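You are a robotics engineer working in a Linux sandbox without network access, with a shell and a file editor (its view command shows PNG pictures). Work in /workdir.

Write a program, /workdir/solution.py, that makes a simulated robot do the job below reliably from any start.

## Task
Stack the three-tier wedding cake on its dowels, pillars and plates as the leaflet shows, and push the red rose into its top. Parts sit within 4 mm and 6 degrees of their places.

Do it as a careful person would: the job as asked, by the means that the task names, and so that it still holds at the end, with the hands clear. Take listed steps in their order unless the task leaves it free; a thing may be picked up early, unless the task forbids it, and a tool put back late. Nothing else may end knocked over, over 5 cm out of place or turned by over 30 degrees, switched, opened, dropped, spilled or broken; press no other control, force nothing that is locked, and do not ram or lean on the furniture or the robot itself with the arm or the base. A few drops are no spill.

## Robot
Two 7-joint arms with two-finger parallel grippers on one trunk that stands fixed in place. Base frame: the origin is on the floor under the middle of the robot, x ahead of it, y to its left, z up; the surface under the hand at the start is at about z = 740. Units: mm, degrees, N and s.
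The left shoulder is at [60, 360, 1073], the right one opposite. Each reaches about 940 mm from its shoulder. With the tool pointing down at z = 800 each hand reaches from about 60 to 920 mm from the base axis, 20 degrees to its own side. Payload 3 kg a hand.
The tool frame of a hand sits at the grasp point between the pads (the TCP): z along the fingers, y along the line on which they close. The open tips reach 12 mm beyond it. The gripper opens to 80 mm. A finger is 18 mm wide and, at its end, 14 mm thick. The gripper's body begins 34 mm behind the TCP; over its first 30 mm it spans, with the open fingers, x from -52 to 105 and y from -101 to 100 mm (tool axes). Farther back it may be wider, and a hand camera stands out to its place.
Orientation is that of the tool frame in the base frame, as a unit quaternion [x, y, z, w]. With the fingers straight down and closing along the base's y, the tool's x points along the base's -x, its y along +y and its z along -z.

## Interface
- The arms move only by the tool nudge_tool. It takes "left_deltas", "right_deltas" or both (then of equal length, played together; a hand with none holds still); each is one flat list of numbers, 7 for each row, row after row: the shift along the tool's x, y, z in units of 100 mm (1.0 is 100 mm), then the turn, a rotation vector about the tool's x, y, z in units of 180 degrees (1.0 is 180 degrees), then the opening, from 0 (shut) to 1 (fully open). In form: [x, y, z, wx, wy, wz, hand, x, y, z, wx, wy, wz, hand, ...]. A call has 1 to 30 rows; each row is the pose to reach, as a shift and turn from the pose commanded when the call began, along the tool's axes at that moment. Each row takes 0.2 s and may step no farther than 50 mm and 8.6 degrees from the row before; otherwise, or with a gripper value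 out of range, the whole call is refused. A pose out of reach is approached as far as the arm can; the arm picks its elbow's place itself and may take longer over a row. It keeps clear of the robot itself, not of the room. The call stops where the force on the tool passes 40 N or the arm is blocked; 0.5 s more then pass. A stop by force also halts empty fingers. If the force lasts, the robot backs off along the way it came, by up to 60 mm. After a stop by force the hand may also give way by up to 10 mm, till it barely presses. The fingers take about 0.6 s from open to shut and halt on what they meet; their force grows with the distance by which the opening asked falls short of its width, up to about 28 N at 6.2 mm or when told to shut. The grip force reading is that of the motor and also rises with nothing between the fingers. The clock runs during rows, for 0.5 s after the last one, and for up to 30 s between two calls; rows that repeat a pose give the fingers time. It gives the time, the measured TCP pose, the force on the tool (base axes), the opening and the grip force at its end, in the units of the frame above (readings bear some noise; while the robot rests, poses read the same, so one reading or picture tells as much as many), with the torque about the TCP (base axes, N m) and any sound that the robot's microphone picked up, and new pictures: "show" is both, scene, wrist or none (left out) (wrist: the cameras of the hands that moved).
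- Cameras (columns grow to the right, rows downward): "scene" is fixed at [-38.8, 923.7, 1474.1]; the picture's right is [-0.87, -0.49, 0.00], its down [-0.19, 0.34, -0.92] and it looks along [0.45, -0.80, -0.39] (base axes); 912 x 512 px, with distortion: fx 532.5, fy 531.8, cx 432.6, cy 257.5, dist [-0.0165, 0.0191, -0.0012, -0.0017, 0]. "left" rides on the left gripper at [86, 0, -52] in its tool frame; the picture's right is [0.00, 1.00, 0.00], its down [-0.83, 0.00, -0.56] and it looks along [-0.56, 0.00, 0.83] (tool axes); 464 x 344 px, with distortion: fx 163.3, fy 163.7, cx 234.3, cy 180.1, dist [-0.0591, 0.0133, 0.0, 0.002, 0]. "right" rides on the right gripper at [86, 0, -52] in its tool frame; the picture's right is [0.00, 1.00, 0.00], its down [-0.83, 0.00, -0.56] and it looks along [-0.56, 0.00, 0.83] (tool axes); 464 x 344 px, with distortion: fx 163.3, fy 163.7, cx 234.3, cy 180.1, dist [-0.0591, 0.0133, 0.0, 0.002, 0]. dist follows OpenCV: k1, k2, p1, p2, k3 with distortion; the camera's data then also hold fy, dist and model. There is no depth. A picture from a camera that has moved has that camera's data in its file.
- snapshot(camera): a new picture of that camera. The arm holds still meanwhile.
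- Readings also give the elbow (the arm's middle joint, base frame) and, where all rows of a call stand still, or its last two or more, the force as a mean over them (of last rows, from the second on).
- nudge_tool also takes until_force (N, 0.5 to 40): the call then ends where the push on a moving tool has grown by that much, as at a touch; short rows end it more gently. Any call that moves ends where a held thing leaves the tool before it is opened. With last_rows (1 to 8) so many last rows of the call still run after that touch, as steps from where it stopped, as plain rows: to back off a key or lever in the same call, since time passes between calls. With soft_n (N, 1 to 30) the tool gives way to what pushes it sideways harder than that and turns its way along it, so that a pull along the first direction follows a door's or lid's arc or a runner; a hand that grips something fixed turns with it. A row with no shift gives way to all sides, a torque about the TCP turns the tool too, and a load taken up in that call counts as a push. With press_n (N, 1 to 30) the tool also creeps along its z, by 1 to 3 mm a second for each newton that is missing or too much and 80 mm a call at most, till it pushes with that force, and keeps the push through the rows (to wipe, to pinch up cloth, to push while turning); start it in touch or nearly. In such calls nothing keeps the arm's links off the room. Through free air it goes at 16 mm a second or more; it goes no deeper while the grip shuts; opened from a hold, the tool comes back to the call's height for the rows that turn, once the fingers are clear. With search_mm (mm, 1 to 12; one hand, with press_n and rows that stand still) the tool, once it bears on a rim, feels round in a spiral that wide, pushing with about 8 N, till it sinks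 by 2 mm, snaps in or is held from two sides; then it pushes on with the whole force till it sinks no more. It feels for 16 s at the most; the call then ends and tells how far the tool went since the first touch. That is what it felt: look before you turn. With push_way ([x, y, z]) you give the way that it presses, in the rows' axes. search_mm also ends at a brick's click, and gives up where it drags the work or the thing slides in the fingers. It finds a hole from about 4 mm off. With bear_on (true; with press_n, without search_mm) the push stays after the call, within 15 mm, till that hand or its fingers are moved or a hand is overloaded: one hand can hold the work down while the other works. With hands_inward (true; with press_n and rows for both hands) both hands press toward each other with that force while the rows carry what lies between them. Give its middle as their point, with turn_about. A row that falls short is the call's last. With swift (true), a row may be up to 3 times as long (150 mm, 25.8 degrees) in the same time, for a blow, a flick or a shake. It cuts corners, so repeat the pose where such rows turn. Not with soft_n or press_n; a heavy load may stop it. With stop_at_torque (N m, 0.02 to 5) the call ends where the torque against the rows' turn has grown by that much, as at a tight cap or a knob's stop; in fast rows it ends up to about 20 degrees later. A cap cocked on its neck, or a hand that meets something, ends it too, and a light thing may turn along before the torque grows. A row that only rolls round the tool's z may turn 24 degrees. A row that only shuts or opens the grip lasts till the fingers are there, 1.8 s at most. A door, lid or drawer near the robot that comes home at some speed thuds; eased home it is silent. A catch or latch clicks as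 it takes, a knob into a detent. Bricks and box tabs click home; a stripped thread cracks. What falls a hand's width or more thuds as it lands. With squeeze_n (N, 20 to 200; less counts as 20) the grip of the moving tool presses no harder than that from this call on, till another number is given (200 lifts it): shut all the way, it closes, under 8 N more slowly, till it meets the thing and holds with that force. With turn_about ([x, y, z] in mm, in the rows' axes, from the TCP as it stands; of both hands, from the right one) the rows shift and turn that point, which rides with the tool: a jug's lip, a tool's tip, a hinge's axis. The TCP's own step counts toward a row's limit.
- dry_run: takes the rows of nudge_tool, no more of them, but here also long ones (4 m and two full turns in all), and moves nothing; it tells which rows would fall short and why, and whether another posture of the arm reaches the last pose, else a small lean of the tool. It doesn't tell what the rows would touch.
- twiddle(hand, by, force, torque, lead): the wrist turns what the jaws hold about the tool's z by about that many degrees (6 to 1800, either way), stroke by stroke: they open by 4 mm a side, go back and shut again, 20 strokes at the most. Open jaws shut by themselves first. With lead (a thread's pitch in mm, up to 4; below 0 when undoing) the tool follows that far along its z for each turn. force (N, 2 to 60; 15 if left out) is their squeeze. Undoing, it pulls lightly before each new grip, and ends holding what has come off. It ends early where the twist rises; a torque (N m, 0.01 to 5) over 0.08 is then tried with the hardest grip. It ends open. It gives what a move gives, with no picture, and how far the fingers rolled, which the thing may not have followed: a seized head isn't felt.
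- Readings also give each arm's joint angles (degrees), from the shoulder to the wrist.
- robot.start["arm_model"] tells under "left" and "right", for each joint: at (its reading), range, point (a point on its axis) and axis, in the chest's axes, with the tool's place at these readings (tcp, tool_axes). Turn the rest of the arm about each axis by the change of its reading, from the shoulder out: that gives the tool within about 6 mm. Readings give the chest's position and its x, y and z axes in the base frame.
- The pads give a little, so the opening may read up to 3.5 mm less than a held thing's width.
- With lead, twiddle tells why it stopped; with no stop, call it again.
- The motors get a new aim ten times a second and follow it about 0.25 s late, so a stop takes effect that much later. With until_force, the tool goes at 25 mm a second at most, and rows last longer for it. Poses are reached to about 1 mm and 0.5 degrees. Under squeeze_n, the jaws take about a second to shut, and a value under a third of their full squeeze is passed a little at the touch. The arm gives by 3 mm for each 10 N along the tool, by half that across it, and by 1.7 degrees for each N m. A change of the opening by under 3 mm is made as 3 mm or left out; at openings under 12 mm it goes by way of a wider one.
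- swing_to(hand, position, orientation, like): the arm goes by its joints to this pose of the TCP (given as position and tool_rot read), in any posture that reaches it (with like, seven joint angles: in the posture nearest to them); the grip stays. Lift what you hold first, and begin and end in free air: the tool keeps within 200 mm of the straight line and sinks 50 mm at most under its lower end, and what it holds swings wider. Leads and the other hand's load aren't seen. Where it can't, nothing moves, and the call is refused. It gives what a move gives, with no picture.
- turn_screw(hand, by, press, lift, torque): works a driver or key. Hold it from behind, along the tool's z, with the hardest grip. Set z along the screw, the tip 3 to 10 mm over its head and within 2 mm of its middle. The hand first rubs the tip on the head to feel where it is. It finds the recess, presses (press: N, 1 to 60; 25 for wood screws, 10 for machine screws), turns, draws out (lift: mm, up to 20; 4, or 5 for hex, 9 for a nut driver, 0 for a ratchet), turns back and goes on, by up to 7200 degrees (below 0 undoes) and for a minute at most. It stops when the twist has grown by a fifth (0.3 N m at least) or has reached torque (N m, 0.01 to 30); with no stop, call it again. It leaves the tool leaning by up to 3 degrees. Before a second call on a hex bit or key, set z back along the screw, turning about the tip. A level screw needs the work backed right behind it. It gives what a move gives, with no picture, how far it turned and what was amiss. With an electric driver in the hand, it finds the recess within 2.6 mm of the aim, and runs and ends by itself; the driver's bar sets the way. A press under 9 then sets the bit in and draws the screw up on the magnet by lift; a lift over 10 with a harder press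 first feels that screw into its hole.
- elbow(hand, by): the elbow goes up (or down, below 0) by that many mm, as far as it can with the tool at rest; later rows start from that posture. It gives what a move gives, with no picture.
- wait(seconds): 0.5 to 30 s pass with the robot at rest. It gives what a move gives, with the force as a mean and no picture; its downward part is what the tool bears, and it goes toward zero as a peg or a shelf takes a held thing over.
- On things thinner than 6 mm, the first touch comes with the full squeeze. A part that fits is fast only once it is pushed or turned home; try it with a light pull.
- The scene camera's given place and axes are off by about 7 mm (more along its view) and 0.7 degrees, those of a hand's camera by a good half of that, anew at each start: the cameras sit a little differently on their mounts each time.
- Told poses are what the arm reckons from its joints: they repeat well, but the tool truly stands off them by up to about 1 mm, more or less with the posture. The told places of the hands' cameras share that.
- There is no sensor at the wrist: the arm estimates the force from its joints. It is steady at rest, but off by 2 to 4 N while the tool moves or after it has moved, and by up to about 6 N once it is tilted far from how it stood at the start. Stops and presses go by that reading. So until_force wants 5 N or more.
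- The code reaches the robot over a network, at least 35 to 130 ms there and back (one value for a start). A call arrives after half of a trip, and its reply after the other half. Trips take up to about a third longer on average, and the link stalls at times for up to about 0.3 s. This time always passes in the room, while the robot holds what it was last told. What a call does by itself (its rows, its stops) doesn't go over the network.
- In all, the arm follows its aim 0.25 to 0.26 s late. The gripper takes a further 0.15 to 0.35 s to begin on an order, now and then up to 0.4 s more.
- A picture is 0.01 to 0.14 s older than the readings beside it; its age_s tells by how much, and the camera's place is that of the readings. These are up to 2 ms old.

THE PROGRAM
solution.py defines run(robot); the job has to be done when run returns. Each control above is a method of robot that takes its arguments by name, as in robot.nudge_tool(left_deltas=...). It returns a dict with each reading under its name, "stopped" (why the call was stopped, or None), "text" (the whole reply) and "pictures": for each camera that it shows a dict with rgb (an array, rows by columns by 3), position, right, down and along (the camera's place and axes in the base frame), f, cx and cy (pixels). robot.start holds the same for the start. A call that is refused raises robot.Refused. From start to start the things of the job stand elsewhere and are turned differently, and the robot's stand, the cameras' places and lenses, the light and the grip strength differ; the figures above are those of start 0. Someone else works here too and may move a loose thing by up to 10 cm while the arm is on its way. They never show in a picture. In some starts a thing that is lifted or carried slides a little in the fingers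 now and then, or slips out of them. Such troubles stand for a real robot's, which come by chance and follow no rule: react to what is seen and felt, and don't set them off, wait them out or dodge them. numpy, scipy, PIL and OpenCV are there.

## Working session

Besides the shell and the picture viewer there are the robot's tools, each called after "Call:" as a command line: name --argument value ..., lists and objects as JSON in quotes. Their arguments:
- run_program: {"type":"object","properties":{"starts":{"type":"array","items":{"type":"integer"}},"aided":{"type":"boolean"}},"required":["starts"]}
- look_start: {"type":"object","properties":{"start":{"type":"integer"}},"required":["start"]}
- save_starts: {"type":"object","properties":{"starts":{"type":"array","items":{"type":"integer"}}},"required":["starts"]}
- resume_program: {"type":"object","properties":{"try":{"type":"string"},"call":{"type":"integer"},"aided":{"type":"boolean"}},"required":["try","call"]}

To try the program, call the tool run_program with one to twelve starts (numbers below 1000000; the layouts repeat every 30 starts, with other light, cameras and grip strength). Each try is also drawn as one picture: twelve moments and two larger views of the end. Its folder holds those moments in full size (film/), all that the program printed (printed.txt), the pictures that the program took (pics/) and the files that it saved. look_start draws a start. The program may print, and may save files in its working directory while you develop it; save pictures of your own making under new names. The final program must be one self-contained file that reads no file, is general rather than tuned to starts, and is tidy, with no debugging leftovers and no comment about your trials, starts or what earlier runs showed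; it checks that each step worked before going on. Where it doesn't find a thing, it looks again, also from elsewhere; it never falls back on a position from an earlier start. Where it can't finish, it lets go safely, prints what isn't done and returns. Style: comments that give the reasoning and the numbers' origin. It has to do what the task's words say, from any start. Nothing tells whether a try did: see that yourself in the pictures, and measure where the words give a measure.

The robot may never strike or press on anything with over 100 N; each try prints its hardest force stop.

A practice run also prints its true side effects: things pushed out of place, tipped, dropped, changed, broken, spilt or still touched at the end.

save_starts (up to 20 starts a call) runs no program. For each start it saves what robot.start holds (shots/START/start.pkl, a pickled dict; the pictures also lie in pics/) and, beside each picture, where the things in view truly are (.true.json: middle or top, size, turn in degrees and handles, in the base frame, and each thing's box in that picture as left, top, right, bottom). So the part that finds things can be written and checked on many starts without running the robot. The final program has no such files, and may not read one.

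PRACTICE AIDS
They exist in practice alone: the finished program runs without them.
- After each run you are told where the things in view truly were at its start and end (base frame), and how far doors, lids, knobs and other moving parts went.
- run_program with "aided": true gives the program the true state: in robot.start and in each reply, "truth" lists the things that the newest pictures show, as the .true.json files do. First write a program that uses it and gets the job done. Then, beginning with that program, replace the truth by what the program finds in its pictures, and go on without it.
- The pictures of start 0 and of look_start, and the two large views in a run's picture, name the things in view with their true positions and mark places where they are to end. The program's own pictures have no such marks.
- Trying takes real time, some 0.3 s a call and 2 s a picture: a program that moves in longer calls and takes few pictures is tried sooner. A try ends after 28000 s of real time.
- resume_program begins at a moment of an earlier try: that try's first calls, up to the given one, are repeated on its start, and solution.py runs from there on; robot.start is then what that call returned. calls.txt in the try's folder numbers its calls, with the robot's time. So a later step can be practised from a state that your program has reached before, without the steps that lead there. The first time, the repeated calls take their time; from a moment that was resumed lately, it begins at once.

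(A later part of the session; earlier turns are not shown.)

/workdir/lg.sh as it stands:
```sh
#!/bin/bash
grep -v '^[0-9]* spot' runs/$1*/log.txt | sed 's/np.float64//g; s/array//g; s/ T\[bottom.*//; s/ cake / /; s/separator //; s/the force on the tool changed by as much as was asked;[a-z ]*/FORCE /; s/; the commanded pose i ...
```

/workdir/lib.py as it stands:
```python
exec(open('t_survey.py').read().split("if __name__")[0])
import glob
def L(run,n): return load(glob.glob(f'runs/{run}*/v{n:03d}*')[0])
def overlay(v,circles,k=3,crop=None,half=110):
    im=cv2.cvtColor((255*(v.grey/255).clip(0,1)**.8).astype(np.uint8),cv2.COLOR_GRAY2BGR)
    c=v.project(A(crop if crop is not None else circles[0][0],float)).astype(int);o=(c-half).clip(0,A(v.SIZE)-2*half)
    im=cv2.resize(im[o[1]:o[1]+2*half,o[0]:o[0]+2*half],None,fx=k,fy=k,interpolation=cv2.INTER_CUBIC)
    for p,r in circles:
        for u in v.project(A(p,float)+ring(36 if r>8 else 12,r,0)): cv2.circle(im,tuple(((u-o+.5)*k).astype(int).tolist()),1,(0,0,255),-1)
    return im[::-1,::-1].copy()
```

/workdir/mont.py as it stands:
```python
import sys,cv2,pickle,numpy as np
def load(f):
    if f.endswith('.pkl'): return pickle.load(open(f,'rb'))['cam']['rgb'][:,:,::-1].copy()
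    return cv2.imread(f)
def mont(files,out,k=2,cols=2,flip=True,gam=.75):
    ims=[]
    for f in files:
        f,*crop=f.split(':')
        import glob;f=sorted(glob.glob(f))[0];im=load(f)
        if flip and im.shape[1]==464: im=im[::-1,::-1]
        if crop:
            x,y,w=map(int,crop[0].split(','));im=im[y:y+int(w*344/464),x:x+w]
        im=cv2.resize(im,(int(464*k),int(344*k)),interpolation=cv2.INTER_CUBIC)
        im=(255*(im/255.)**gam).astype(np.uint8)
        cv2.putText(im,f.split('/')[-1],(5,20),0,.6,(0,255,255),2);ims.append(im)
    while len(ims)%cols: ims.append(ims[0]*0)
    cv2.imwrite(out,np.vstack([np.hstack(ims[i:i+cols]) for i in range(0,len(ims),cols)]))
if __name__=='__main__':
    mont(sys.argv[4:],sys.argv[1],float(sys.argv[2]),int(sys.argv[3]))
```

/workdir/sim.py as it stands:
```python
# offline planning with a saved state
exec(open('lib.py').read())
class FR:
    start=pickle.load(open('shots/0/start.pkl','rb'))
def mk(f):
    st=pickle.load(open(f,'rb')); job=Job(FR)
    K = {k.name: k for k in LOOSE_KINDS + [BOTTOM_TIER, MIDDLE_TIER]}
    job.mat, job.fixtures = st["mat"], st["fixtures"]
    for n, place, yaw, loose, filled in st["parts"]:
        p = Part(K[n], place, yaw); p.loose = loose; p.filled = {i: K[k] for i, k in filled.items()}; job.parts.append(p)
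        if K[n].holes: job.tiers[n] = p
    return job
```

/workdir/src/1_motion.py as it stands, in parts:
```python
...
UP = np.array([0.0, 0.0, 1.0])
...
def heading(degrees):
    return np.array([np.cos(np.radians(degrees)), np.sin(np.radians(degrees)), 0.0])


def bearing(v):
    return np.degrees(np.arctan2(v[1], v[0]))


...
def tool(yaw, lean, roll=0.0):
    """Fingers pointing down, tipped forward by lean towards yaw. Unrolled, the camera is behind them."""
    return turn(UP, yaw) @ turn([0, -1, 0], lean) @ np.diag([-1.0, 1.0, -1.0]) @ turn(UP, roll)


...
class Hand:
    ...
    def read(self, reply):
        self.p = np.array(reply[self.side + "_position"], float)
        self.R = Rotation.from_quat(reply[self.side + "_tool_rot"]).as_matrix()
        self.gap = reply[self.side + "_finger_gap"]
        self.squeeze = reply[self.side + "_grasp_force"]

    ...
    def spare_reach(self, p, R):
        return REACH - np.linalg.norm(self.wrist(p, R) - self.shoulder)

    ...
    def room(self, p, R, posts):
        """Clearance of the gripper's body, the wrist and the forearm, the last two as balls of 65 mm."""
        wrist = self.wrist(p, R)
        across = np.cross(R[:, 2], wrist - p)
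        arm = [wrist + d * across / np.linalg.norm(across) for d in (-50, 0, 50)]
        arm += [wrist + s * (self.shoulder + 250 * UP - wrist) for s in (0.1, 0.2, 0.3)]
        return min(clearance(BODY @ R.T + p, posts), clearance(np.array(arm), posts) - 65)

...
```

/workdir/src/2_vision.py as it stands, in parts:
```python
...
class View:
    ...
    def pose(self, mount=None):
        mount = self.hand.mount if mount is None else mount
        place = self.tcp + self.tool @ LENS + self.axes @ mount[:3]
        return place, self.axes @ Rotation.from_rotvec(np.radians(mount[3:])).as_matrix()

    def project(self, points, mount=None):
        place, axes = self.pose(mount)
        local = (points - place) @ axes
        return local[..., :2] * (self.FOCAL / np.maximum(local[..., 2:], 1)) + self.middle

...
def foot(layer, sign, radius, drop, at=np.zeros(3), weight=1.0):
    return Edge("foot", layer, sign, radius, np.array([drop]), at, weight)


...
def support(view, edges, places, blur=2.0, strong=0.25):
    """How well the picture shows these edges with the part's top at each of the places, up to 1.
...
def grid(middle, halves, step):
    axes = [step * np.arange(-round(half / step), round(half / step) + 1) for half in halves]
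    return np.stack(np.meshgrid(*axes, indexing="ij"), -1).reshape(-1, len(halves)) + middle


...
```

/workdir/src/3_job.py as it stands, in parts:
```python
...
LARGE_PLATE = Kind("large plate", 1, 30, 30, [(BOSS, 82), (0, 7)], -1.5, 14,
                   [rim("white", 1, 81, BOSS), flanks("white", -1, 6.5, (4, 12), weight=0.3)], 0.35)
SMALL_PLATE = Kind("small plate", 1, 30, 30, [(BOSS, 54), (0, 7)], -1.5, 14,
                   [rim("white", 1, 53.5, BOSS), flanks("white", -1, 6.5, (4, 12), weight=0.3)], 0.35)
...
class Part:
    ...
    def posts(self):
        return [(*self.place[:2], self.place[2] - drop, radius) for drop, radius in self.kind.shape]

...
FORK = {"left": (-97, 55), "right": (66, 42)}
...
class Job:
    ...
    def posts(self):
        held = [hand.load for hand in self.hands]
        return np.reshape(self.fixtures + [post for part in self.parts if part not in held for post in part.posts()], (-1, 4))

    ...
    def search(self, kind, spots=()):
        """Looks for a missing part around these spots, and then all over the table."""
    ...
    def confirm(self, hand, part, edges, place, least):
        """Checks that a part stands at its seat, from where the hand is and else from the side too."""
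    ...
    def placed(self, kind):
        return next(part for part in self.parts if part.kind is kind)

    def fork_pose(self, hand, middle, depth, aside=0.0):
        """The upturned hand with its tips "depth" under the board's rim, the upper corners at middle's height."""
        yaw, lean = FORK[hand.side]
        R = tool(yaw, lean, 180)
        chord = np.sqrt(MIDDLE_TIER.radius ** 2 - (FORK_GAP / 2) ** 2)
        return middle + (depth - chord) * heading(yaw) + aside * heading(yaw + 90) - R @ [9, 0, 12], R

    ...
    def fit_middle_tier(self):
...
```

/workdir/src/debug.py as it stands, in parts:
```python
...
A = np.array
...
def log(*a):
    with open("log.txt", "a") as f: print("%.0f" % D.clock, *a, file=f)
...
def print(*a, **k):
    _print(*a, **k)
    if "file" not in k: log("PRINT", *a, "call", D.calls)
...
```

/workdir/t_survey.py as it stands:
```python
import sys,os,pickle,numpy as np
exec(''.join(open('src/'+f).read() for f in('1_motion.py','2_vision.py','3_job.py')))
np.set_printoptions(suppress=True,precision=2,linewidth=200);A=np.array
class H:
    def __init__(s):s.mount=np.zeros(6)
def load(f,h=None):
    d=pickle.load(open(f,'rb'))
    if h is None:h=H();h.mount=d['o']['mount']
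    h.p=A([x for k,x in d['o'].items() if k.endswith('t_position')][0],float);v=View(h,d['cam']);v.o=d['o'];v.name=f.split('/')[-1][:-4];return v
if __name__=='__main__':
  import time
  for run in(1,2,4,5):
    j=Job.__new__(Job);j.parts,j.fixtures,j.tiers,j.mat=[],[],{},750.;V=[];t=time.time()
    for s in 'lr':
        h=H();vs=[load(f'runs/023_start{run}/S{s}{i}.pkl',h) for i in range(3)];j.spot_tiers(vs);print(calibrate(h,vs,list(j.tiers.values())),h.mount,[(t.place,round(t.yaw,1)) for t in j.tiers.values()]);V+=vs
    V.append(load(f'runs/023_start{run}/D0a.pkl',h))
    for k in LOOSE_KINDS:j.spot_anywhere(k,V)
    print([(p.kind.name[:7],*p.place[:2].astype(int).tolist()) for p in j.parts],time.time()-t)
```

```bash
cd /workdir; for s in 7 19; do ./lg.sh 036_start$s | sed -n '/plan large plate/,/Done: large/p' | cut -c1-140| head -12; done; python3 - <<'E'
import glob,re,collections
for fn in ('pick','inspect','confirm'):
  d=collections.defaultdict(list)
  for f in glob.glob('/workdir/runs/036*/log.txt'):
    k=None
    for l in open(f):
        m=re.match(r'\d+ plan (\w+ ?[a-z]*) ',l)
        if m: k=m.group(1).strip()
        m=re.search(r' %s \[.*d \[(.*?)\] fit ([-\d.]+)'%fn,l)
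        if m: d[k].append((float(m.group(2)),max(abs(float(x)) for x in m.group(1).split())))
  print(fn)
  for k,v in d.items():
    fs=sorted(x for x,_ in v); print('  ',k,len(v),fs[:4],fs[len(fs)//2],'maxd',sorted(x for _,x in v)[-3:])
E
```

```text
300 plan large plate [ 828.  -255.   780.8] right lean 30 yaws 22 22 call 197
305   v46 inspect [ 829.4 -255.   780.8] d [1.4 0.  0. ] fit 0.50 T[large plate [ 830. -255.] y-90 t0 z[750. 780.]]
307   v47 pick [ 831.9 -257.7  780.8] d [ 2.5 -2.7  0. ] fit -0.03 
311 PRINT Setback: the fingers closed on nothing call 206
320 plan large plate [ 739.4 -270.   780.8] right lean 30 yaws 60 60 call 214
327   v52 inspect [ 738.  -269.6  780.8] d [-1.4  0.4  0. ] fit 0.62 T[large plate [ 738. -269.] y-84 t0 z[750. 780.]]
329   v53 pick [ 736.9 -270.5  780.8] d [-1.1 -0.9  0. ] fit 0.75 T[large plate [ 738. -269.] y-84 t0 z[750. 780.]]
334   picked gap 13.0 F 38.1 q [ -1  40   8 104  48  26 -98]
339   carried [796.2  49.6 951.8] gap 13.0 F 38.3 q [ 27  51   0  66  25  40 -49]
342     held large plate off [-0.2  0.4 -1.3] tilt 0
342   v54 pegs 55.5 fit 0.80 T[large plate [796.  50.] y-80 t0 z[919. 949.]]
344     held large plate off [-0.4  0.1 -0.8] tilt 1
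288 plan large plate [ 828.  -255.   781.1] right lean 30 yaws 22 22 call 197
293   v46 inspect [ 829.9 -254.7  781.1] d [1.9 0.3 0. ] fit 0.52 T[large plate [ 830. -255.] y-90 t0 z[750. 780.]]
296   v47 pick [ 828.4 -259.6  781.1] d [-1.5 -5.   0. ] fit -0.02 
299 PRINT Setback: the fingers closed on nothing call 206
308 plan large plate [ 751.9 -257.6  781.1] right lean 30 yaws 60 60 call 214
314   v52 inspect [ 751.4 -258.1  781.1] d [-0.5 -0.5  0. ] fit 0.59 T[large plate [ 751. -259.] y-91 t0 z[750. 780.]]
316   v53 pick [ 750.9 -259.   781.1] d [-0.5 -0.9  0. ] fit 0.63 T[large plate [ 751. -259.] y-91 t0 z[750. 780.]]
320   picked gap 13.2 F 33.6 q [  4  42   3 100  50  29 -97]
325   carried [794.6  50.1 951.6] gap 13.2 F 34.0 q [ 29  51  -3  66  28  40 -50]
328     held large plate off [-0.6 -2.1 -0.1] tilt 0
328   v54 pegs 45.5 fit 0.80 T[large plate [794.  48.] y-91 t0 z[918. 950.]]
341   v55 confirm [794.9  49.8 922. ] d [-0.4  0.1  0. ] fit 0.52 T[large plate [795.  49.] y-91 t0 z[891. 921.]]
pick
   long dowel 40 [0.97, 0.97, 0.98, 0.98] 0.98 maxd [0.7, 0.9, 0.9]
   long pillar 40 [0.38, 0.38, 0.38, 0.42] 0.53 maxd [2.5, 2.6, 3.0]
   large plate 12 [-0.03, -0.02, 0.55, 0.63] 0.64 maxd [1.1, 2.7, 5.0]
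   short dowel 30 [0.9, 0.92, 0.93, 0.94] 0.96 maxd [1.7, 2.0, 2.3]
   short pillar 30 [0.61, 0.65, 0.66, 0.68] 0.75 maxd [2.5, 3.0, 3.0]
   small plate 10 [0.62, 0.63, 0.64, 0.64] 0.66 maxd [0.6, 0.6, 0.6]
   top tier 10 [0.49, 0.51, 0.52, 0.52] 0.56 maxd [1.5, 2.6, 2.9]
   rose 9 [0.69, 0.7, 0.71, 0.75] 0.79 maxd [1.6, 1.9, 2.9]
inspect
   long dowel 40 [0.97, 0.97, 0.97, 0.97] 0.98 maxd [2.2, 3.0, 3.4]
   long pillar 40 [0.47, 0.49, 0.5, 0.51] 0.66 maxd [2.5, 2.5, 3.5]
   large plate 12 [0.4, 0.48, 0.5, 0.52] 0.56 maxd [2.0, 2.5, 3.2]
   short dowel 30 [0.93, 0.94, 0.94, 0.94] 0.96 maxd [1.8, 2.0, 2.1]
   short pillar 30 [0.83, 0.84, 0.84, 0.85] 0.87 maxd [2.5, 2.5, 2.5]
   small plate 10 [0.76, 0.76, 0.76, 0.77] 0.79 maxd [2.9, 3.2, 3.4]
   top tier 12 [-0.01, 0.47, 0.79, 0.81] 0.84 maxd [1.4, 4.1, 6.6]
   rose 9 [0.96, 0.98, 0.98, 0.98] 0.99 maxd [2.1, 2.4, 2.4]
confirm
   long dowel 40 [0.97, 0.97, 0.97, 0.97] 0.99 maxd [1.0, 1.0, 1.0]
   long pillar 40 [0.99, 0.99, 0.99, 0.99] 0.99 maxd [1.6, 1.6, 2.1]
   large plate 10 [0.35, 0.39, 0.41, 0.42] 0.43 maxd [1.1, 1.4, 1.6]
   short dowel 30 [0.89, 0.91, 0.91, 0.91] 0.99 maxd [0.9, 1.0, 1.0]
   short pillar 30 [0.99, 0.99, 0.99, 0.99] 1.0 maxd [1.6, 1.6, 2.1]
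   small plate 10 [0.72, 0.74, 0.75, 0.76] 0.77 maxd [0.9, 1.2, 1.4]
   top tier 12 [-0.07, 0.06, 0.08, 1.0] 1.0 maxd [2.0, 4.0, 5.6]
   rose 9 [0.95, 0.95, 0.96, 0.97] 0.97 maxd [1.6, 2.1, 2.1]
```

```bash
cd /workdir; python3 - <<'E'
import glob,pickle,numpy as np
for r in sorted(glob.glob('/workdir/runs/036*')+glob.glob('/workdir/runs/032*')):
    out=[]
    fs=sorted(glob.glob(r+'/v*fit_middle_tier.pkl'))[-5:]
    last=sorted(glob.glob(r+'/v*confirm.pkl'))
    for f in fs+last[-3:-2]:
        d=pickle.load(open(f,'rb'));T={t['name']:t for t in d['o']['truth']}
        t=T.get('middle cake tier'); b=T.get('bottom cake tier');p=T.get('large separator plate')
        out.append('%s y%d t%d'%(np.array(t['centre']).astype(int),t['yaw'],t['tilt']) if t else '-')
    print(r[-7:],' | '.join(out),b and b['centre'][:2],p and p['centre'][:2])
E
python3 mont.py v/a.png 0.8 5 $(ls runs/036_start16/v05[0-7]*) runs/036_start16/v028* runs/036_start21/v073*
```

```text
start11 [700 319 820] y-89 t1 | [797  50 964] y-90 t0 | [793  42 953] y-92 t8 | [795  50 943] y-94 t0 | [795  50 943] y-94 t0 | [796  49 943] y-93 t0 [795.0, 50.0] [797.0, 50.0]
start12 [700 318 820] y-90 t1 | [796  49 965] y-90 t0 | [793  42 953] y-92 t8 | [795  51 943] y-93 t0 | [795  51 943] y-93 t0 | [796  50 943] y-92 t0 [795.0, 50.0] [797.0, 51.0]
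start13 [701 320 819] y-90 t1 | [796  51 965] y-90 t1 | [793  45 954] y-92 t9 | [796  51 943] y-94 t0 | [796  51 943] y-94 t0 | [797  51 943] y-93 t0 [795.0, 50.0] [797.0, 51.0]
_start9 [700 320 820] y-90 t1 | [796  51 965] y-90 t1 | [793  44 953] y-92 t8 | [795  51 943] y-93 t0 | [795  51 943] y-93 t0 | [796  51 943] y-92 t0 [795.0, 50.0] [796.0, 51.0]
start14 [701 320 819] y-90 t1 | [796  52 965] y-89 t1 | [793  43 953] y-91 t9 | [795  51 943] y-92 t0 | [795  51 943] y-92 t0 | [795  52 943] y-92 t0 [795.0, 50.0] [796.0, 51.0]
start15 [700 319 820] y-90 t1 | [797  50 964] y-90 t0 | [794  42 953] y-92 t8 | [795  51 943] y-93 t0 | [795  51 943] y-93 t0 | [795  51 943] y-93 t0 [795.0, 50.0] [795.0, 51.0]
start16 [701 318 819] y-90 t2 | [796  51 964] y-91 t1 | [792  43 953] y-93 t8 | [796  50 943] y-95 t0 | [796  50 943] y-95 t0 | [797  51 943] y-95 t0 [795.0, 50.0] [796.0, 51.0]
start17 [700 319 819] y-90 t1 | [797  50 965] y-90 t1 | [795  42 953] y-93 t8 | [795  51 943] y-93 t0 | [795  51 943] y-93 t0 | [796  51 943] y-93 t0 [795.0, 50.0] [797.0, 50.0]
start18 [700 320 820] y-90 t1 | [797  50 964] y-90 t0 | [793  43 953] y-92 t8 | [795  51 943] y-94 t0 | [795  51 943] y-94 t0 | [795  51 943] y-94 t0 [795.0, 50.0] [796.0, 51.0]
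start19 [701 320 821] y-89 t1 | [795  49 965] y-89 t1 | [792  42 953] y-92 t8 | [795  50 943] y-93 t0 | [795  50 943] y-93 t0 | [797  50 943] y-93 t0 [795.0, 50.0] [796.0, 50.0]
start20 [701 320 820] y-90 t1 | [797  51 964] y-90 t0 | [793  44 953] y-92 t8 | [795  50 943] y-93 t0 | [795  50 943] y-93 t0 | [797  51 943] y-93 t0 [795.0, 50.0] [797.0, 51.0]
start21 [701 320 820] y-90 t0 | [797  50 965] y-90 t1 | [794  43 953] y-92 t8 | [795  51 943] y-93 t0 | [795  51 943] y-93 t0 | [797  51 943] y-93 t0 [795.0, 50.0] [796.0, 51.0]
start22 [701 320 820] y-89 t1 | [796  51 965] y-89 t0 | [793  44 953] y-92 t8 | [795  49 943] y-93 t0 | [795  49 943] y-93 t0 | [795  49 943] y-93 t0 [795.0, 50.0] [796.0, 50.0]
_start7 [700 318 820] y-90 t1 | [796  51 965] y-90 t0 | [794  45 953] y-93 t8 | [795  49 943] y-94 t0 | [795  49 943] y-94 t0 | [796  50 943] y-94 t0 [795.0, 50.0] [797.0, 50.0]
```

View /workdir/v/a.png

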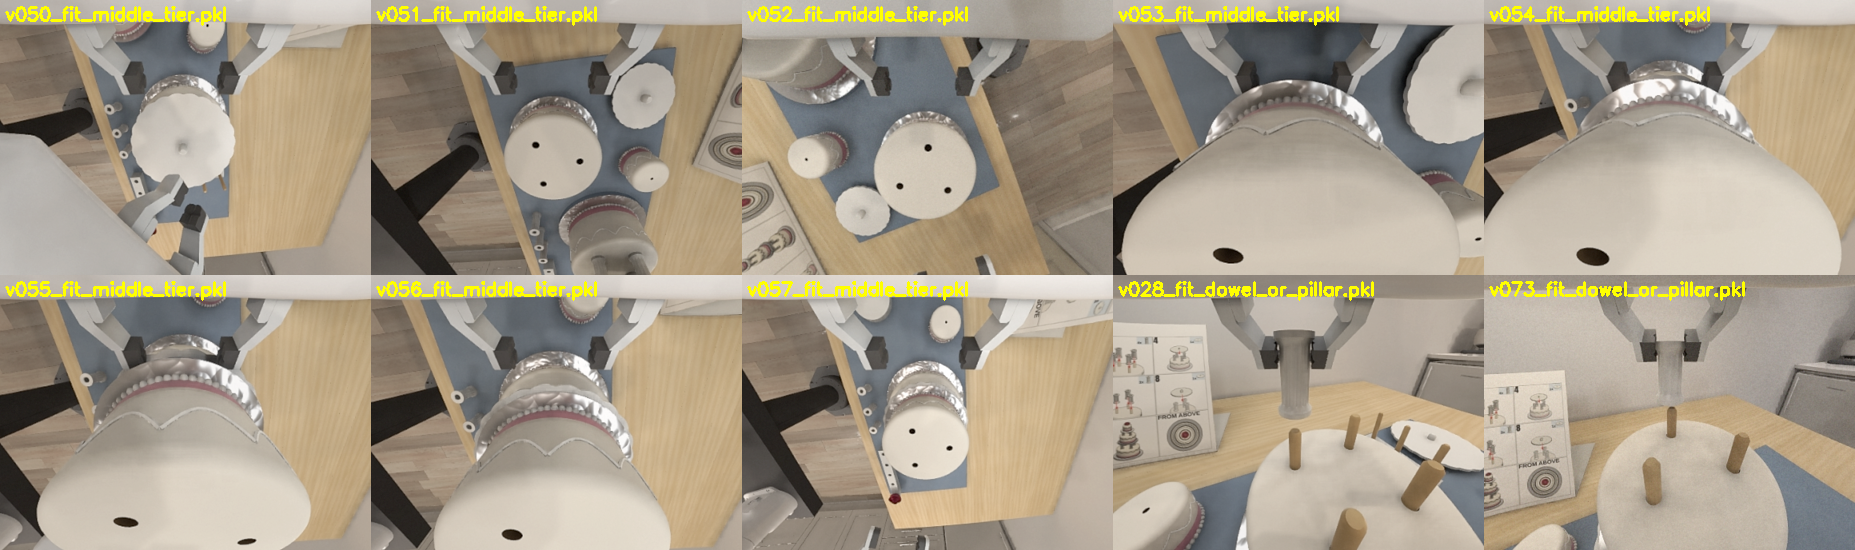

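```bash
cd /workdir; cat > t1.py <<'E'
exec(open('lib.py').read())
def prof(v,top):
    out=[]
    for drop in np.arange(25,75,0.5):
        place,_=v.pose(); b=bearing(place-top)
        pts=top+A([33*heading(b+a) for a in range(-40,41,10)])-drop*UP
        u=v.project(pts); out.append((drop,np.nanmean(map_coordinates(np.nan_to_num(v.layers['red']),u.T[::-1],order=1))))
    return A(out)
for run,ns in (('040_start17',(11,12,16,20,21,22,28)),('040_start18',(11,12,22,28,32))):
    for n in ns:
        v=L(run,n); top=v.tcp+16*UP
        p=prof(v,top); m=p[:,1]>(p[:,1].max()+p[:4,1].mean())/2
        res=[]
        for e in ([foot("red",-1,33,40.5)],[foot("red",-1,33,40.5),foot("red",1,33,50)]):
            pl=grid(top-4*UP,(0,0,20),0.5); f=support(v,e,pl,3.0,0.25); res.append((float(pl[f.argmax()][2]-top[2]),round(float(f.max()),2)))
        print(run,n,v.tcp,p[m,0][[0,-1]],p[:,1].max().round(2),p[:4,1].mean().round(2),res)
E
python3 t1.py
```

```text
040_start17 11 [865.1 239.5 789.6] [38.5 51.5] 0.38 0.02 [(2.0, 0.61), (0.5, 0.6)]
040_start17 12 [864.8 239.2 804.7] [39. 52.] 0.39 0.03 [(2.5, 0.56), (0.5, 0.61)]
040_start17 16 [865.  239.1 804.6] [38. 51.] 0.39 0.03 [(3.0, 0.53), (1.5, 0.56)]
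040_start17 20 [865.2 239.4 805.2] [54.  66.5] 0.38 0.03 [(-13.0, 0.52), (-15.0, 0.63)]
040_start17 21 [865.2 239.  792.5] [41.5 54.5] 0.38 0.02 [(-0.5, 0.58), (-2.5, 0.61)]
040_start17 22 [864.9 239.2 797.5] [41.5 54.5] 0.39 0.02 [(-1.0, 0.53), (-2.5, 0.59)]
040_start17 28 [864.8 239.6 789.2] [38. 51.] 0.36 0.02 [(3.0, 0.31), (2.5, 0.4)]
040_start18 11 [865.2 239.  789.9] [38.5 51.5] 0.4 0.05 [(1.5, 0.63), (0.5, 0.65)]
040_start18 12 [864.8 239.4 804.1] [40. 53.] 0.41 0.05 [(1.0, 0.56), (-0.5, 0.58)]
040_start18 22 [864.9 239.3 805.3] [39. 52.] 0.4 0.05 [(2.0, 0.53), (0.0, 0.58)]
040_start18 28 [864.8 239.8 805. ] [38.  50.5] 0.39 0.05 [(3.0, 0.42), (2.0, 0.5)]
040_start18 32 [864.9 239.  805.2] [38. 51.] 0.39 0.05 [(3.0, 0.32), (1.5, 0.49)]
```

```bash
cd /workdir; cat > t1.py <<'E'
exec(open('sim.py').read())
job=mk('runs/036_start17/state_survey_of_the_table.pkl')
part=job.placed(SMALL_PLATE); hand=job.left;posts=job.posts()
for lean in (20,25,):
    p=part.place+(41.5-17)*UP
    print(lean,[(y,round(hand.room(p,tool(y,lean),posts)),round(hand.spare_reach(p,tool(y,lean)))) for y in range(-60,61,15)])
job=mk('runs/036_start17/state_large_plate.pkl')
t=job.tiers['middle tier']; pl=job.placed(LARGE_PLATE)
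for name,mid in (('pick',t.place-72*UP),('seat',pl.place-14*UP),('over',pl.place+111*UP)):
  for tw in (-3,0,3):
    out=[]
    for h in job.hands:
        y,l=FORK[h.side]; FORK[h.side]=(y+tw,l); p,R=job.fork_pose(h,mid,9); FORK[h.side]=(y,l)
        out.append((round(h.spare_reach(p,R)),round(h.room(p,R,job.posts()))))
    print(name,tw,out)
E
python3 t1.py; grep -n "fit_middle\|q \[" runs/036_start16/log.txt | sed -n 17,24p | cut -c1-150
```

```text
20 [(-60, -5, 28), (-45, -2, 41), (-30, 13, 51), (-15, -1, 57), (0, -20, 59), (15, -17, 57), (30, -20, 52), (45, -15, 42), (60, -11, 29)]
25 [(-60, -3, 33), (-45, -3, 49), (-30, 9, 61), (-15, -2, 68), (0, -26, 70), (15, -26, 68), (30, -26, 62), (45, -15, 50), (60, -10, 35)]
pick -3 [(63, 10), (23, 20)]
pick 0 [(75, 15), (21, 19)]
pick 3 [(87, 22), (18, 16)]
seat -3 [(17, 9), (113, 33)]
seat 0 [(30, 16), (107, 33)]
seat 3 [(43, 24), (100, 33)]
over -3 [(14, 57), (110, 116)]
over 0 [(28, 58), (103, 110)]
over 3 [(41, 60), (96, 104)]
89:294   picked gap 13.0 F 41.5 q [ 12  52  -3  88  38  14 -47]
90:299   carried [795.6  50.1 951.8] gap 13.0 F 42.2 q [ 45  52 -22  72  21  30  -3]
95:324   v50 fit_middle_tier [795.5  51.4 921.2] d [-0.6  1.4  0. ] fit 0.68 T[large separator plate [796.  50.] y-90 t0 z[891. 921.]]
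102:398   picked gap 8.1 F 42.1 q [ 16  44   4 100   7   1 -12]
103:402   carried [ 830.6   48.7 1074.6] gap 8.1 F 41.7 q [28 48  0 59  2 38 -4]
111:425   picked gap 7.9 F 41.6 q [  8  52  12  82   9  18 -32]
112:428   carried [ 781.6   81.1 1074.1] gap 7.9 F 41.6 q [29 43  3 65 -4 42  3]
120:452   picked gap 7.9 F 41.5 q [ 10  61  10  68   5  18 -22]
```

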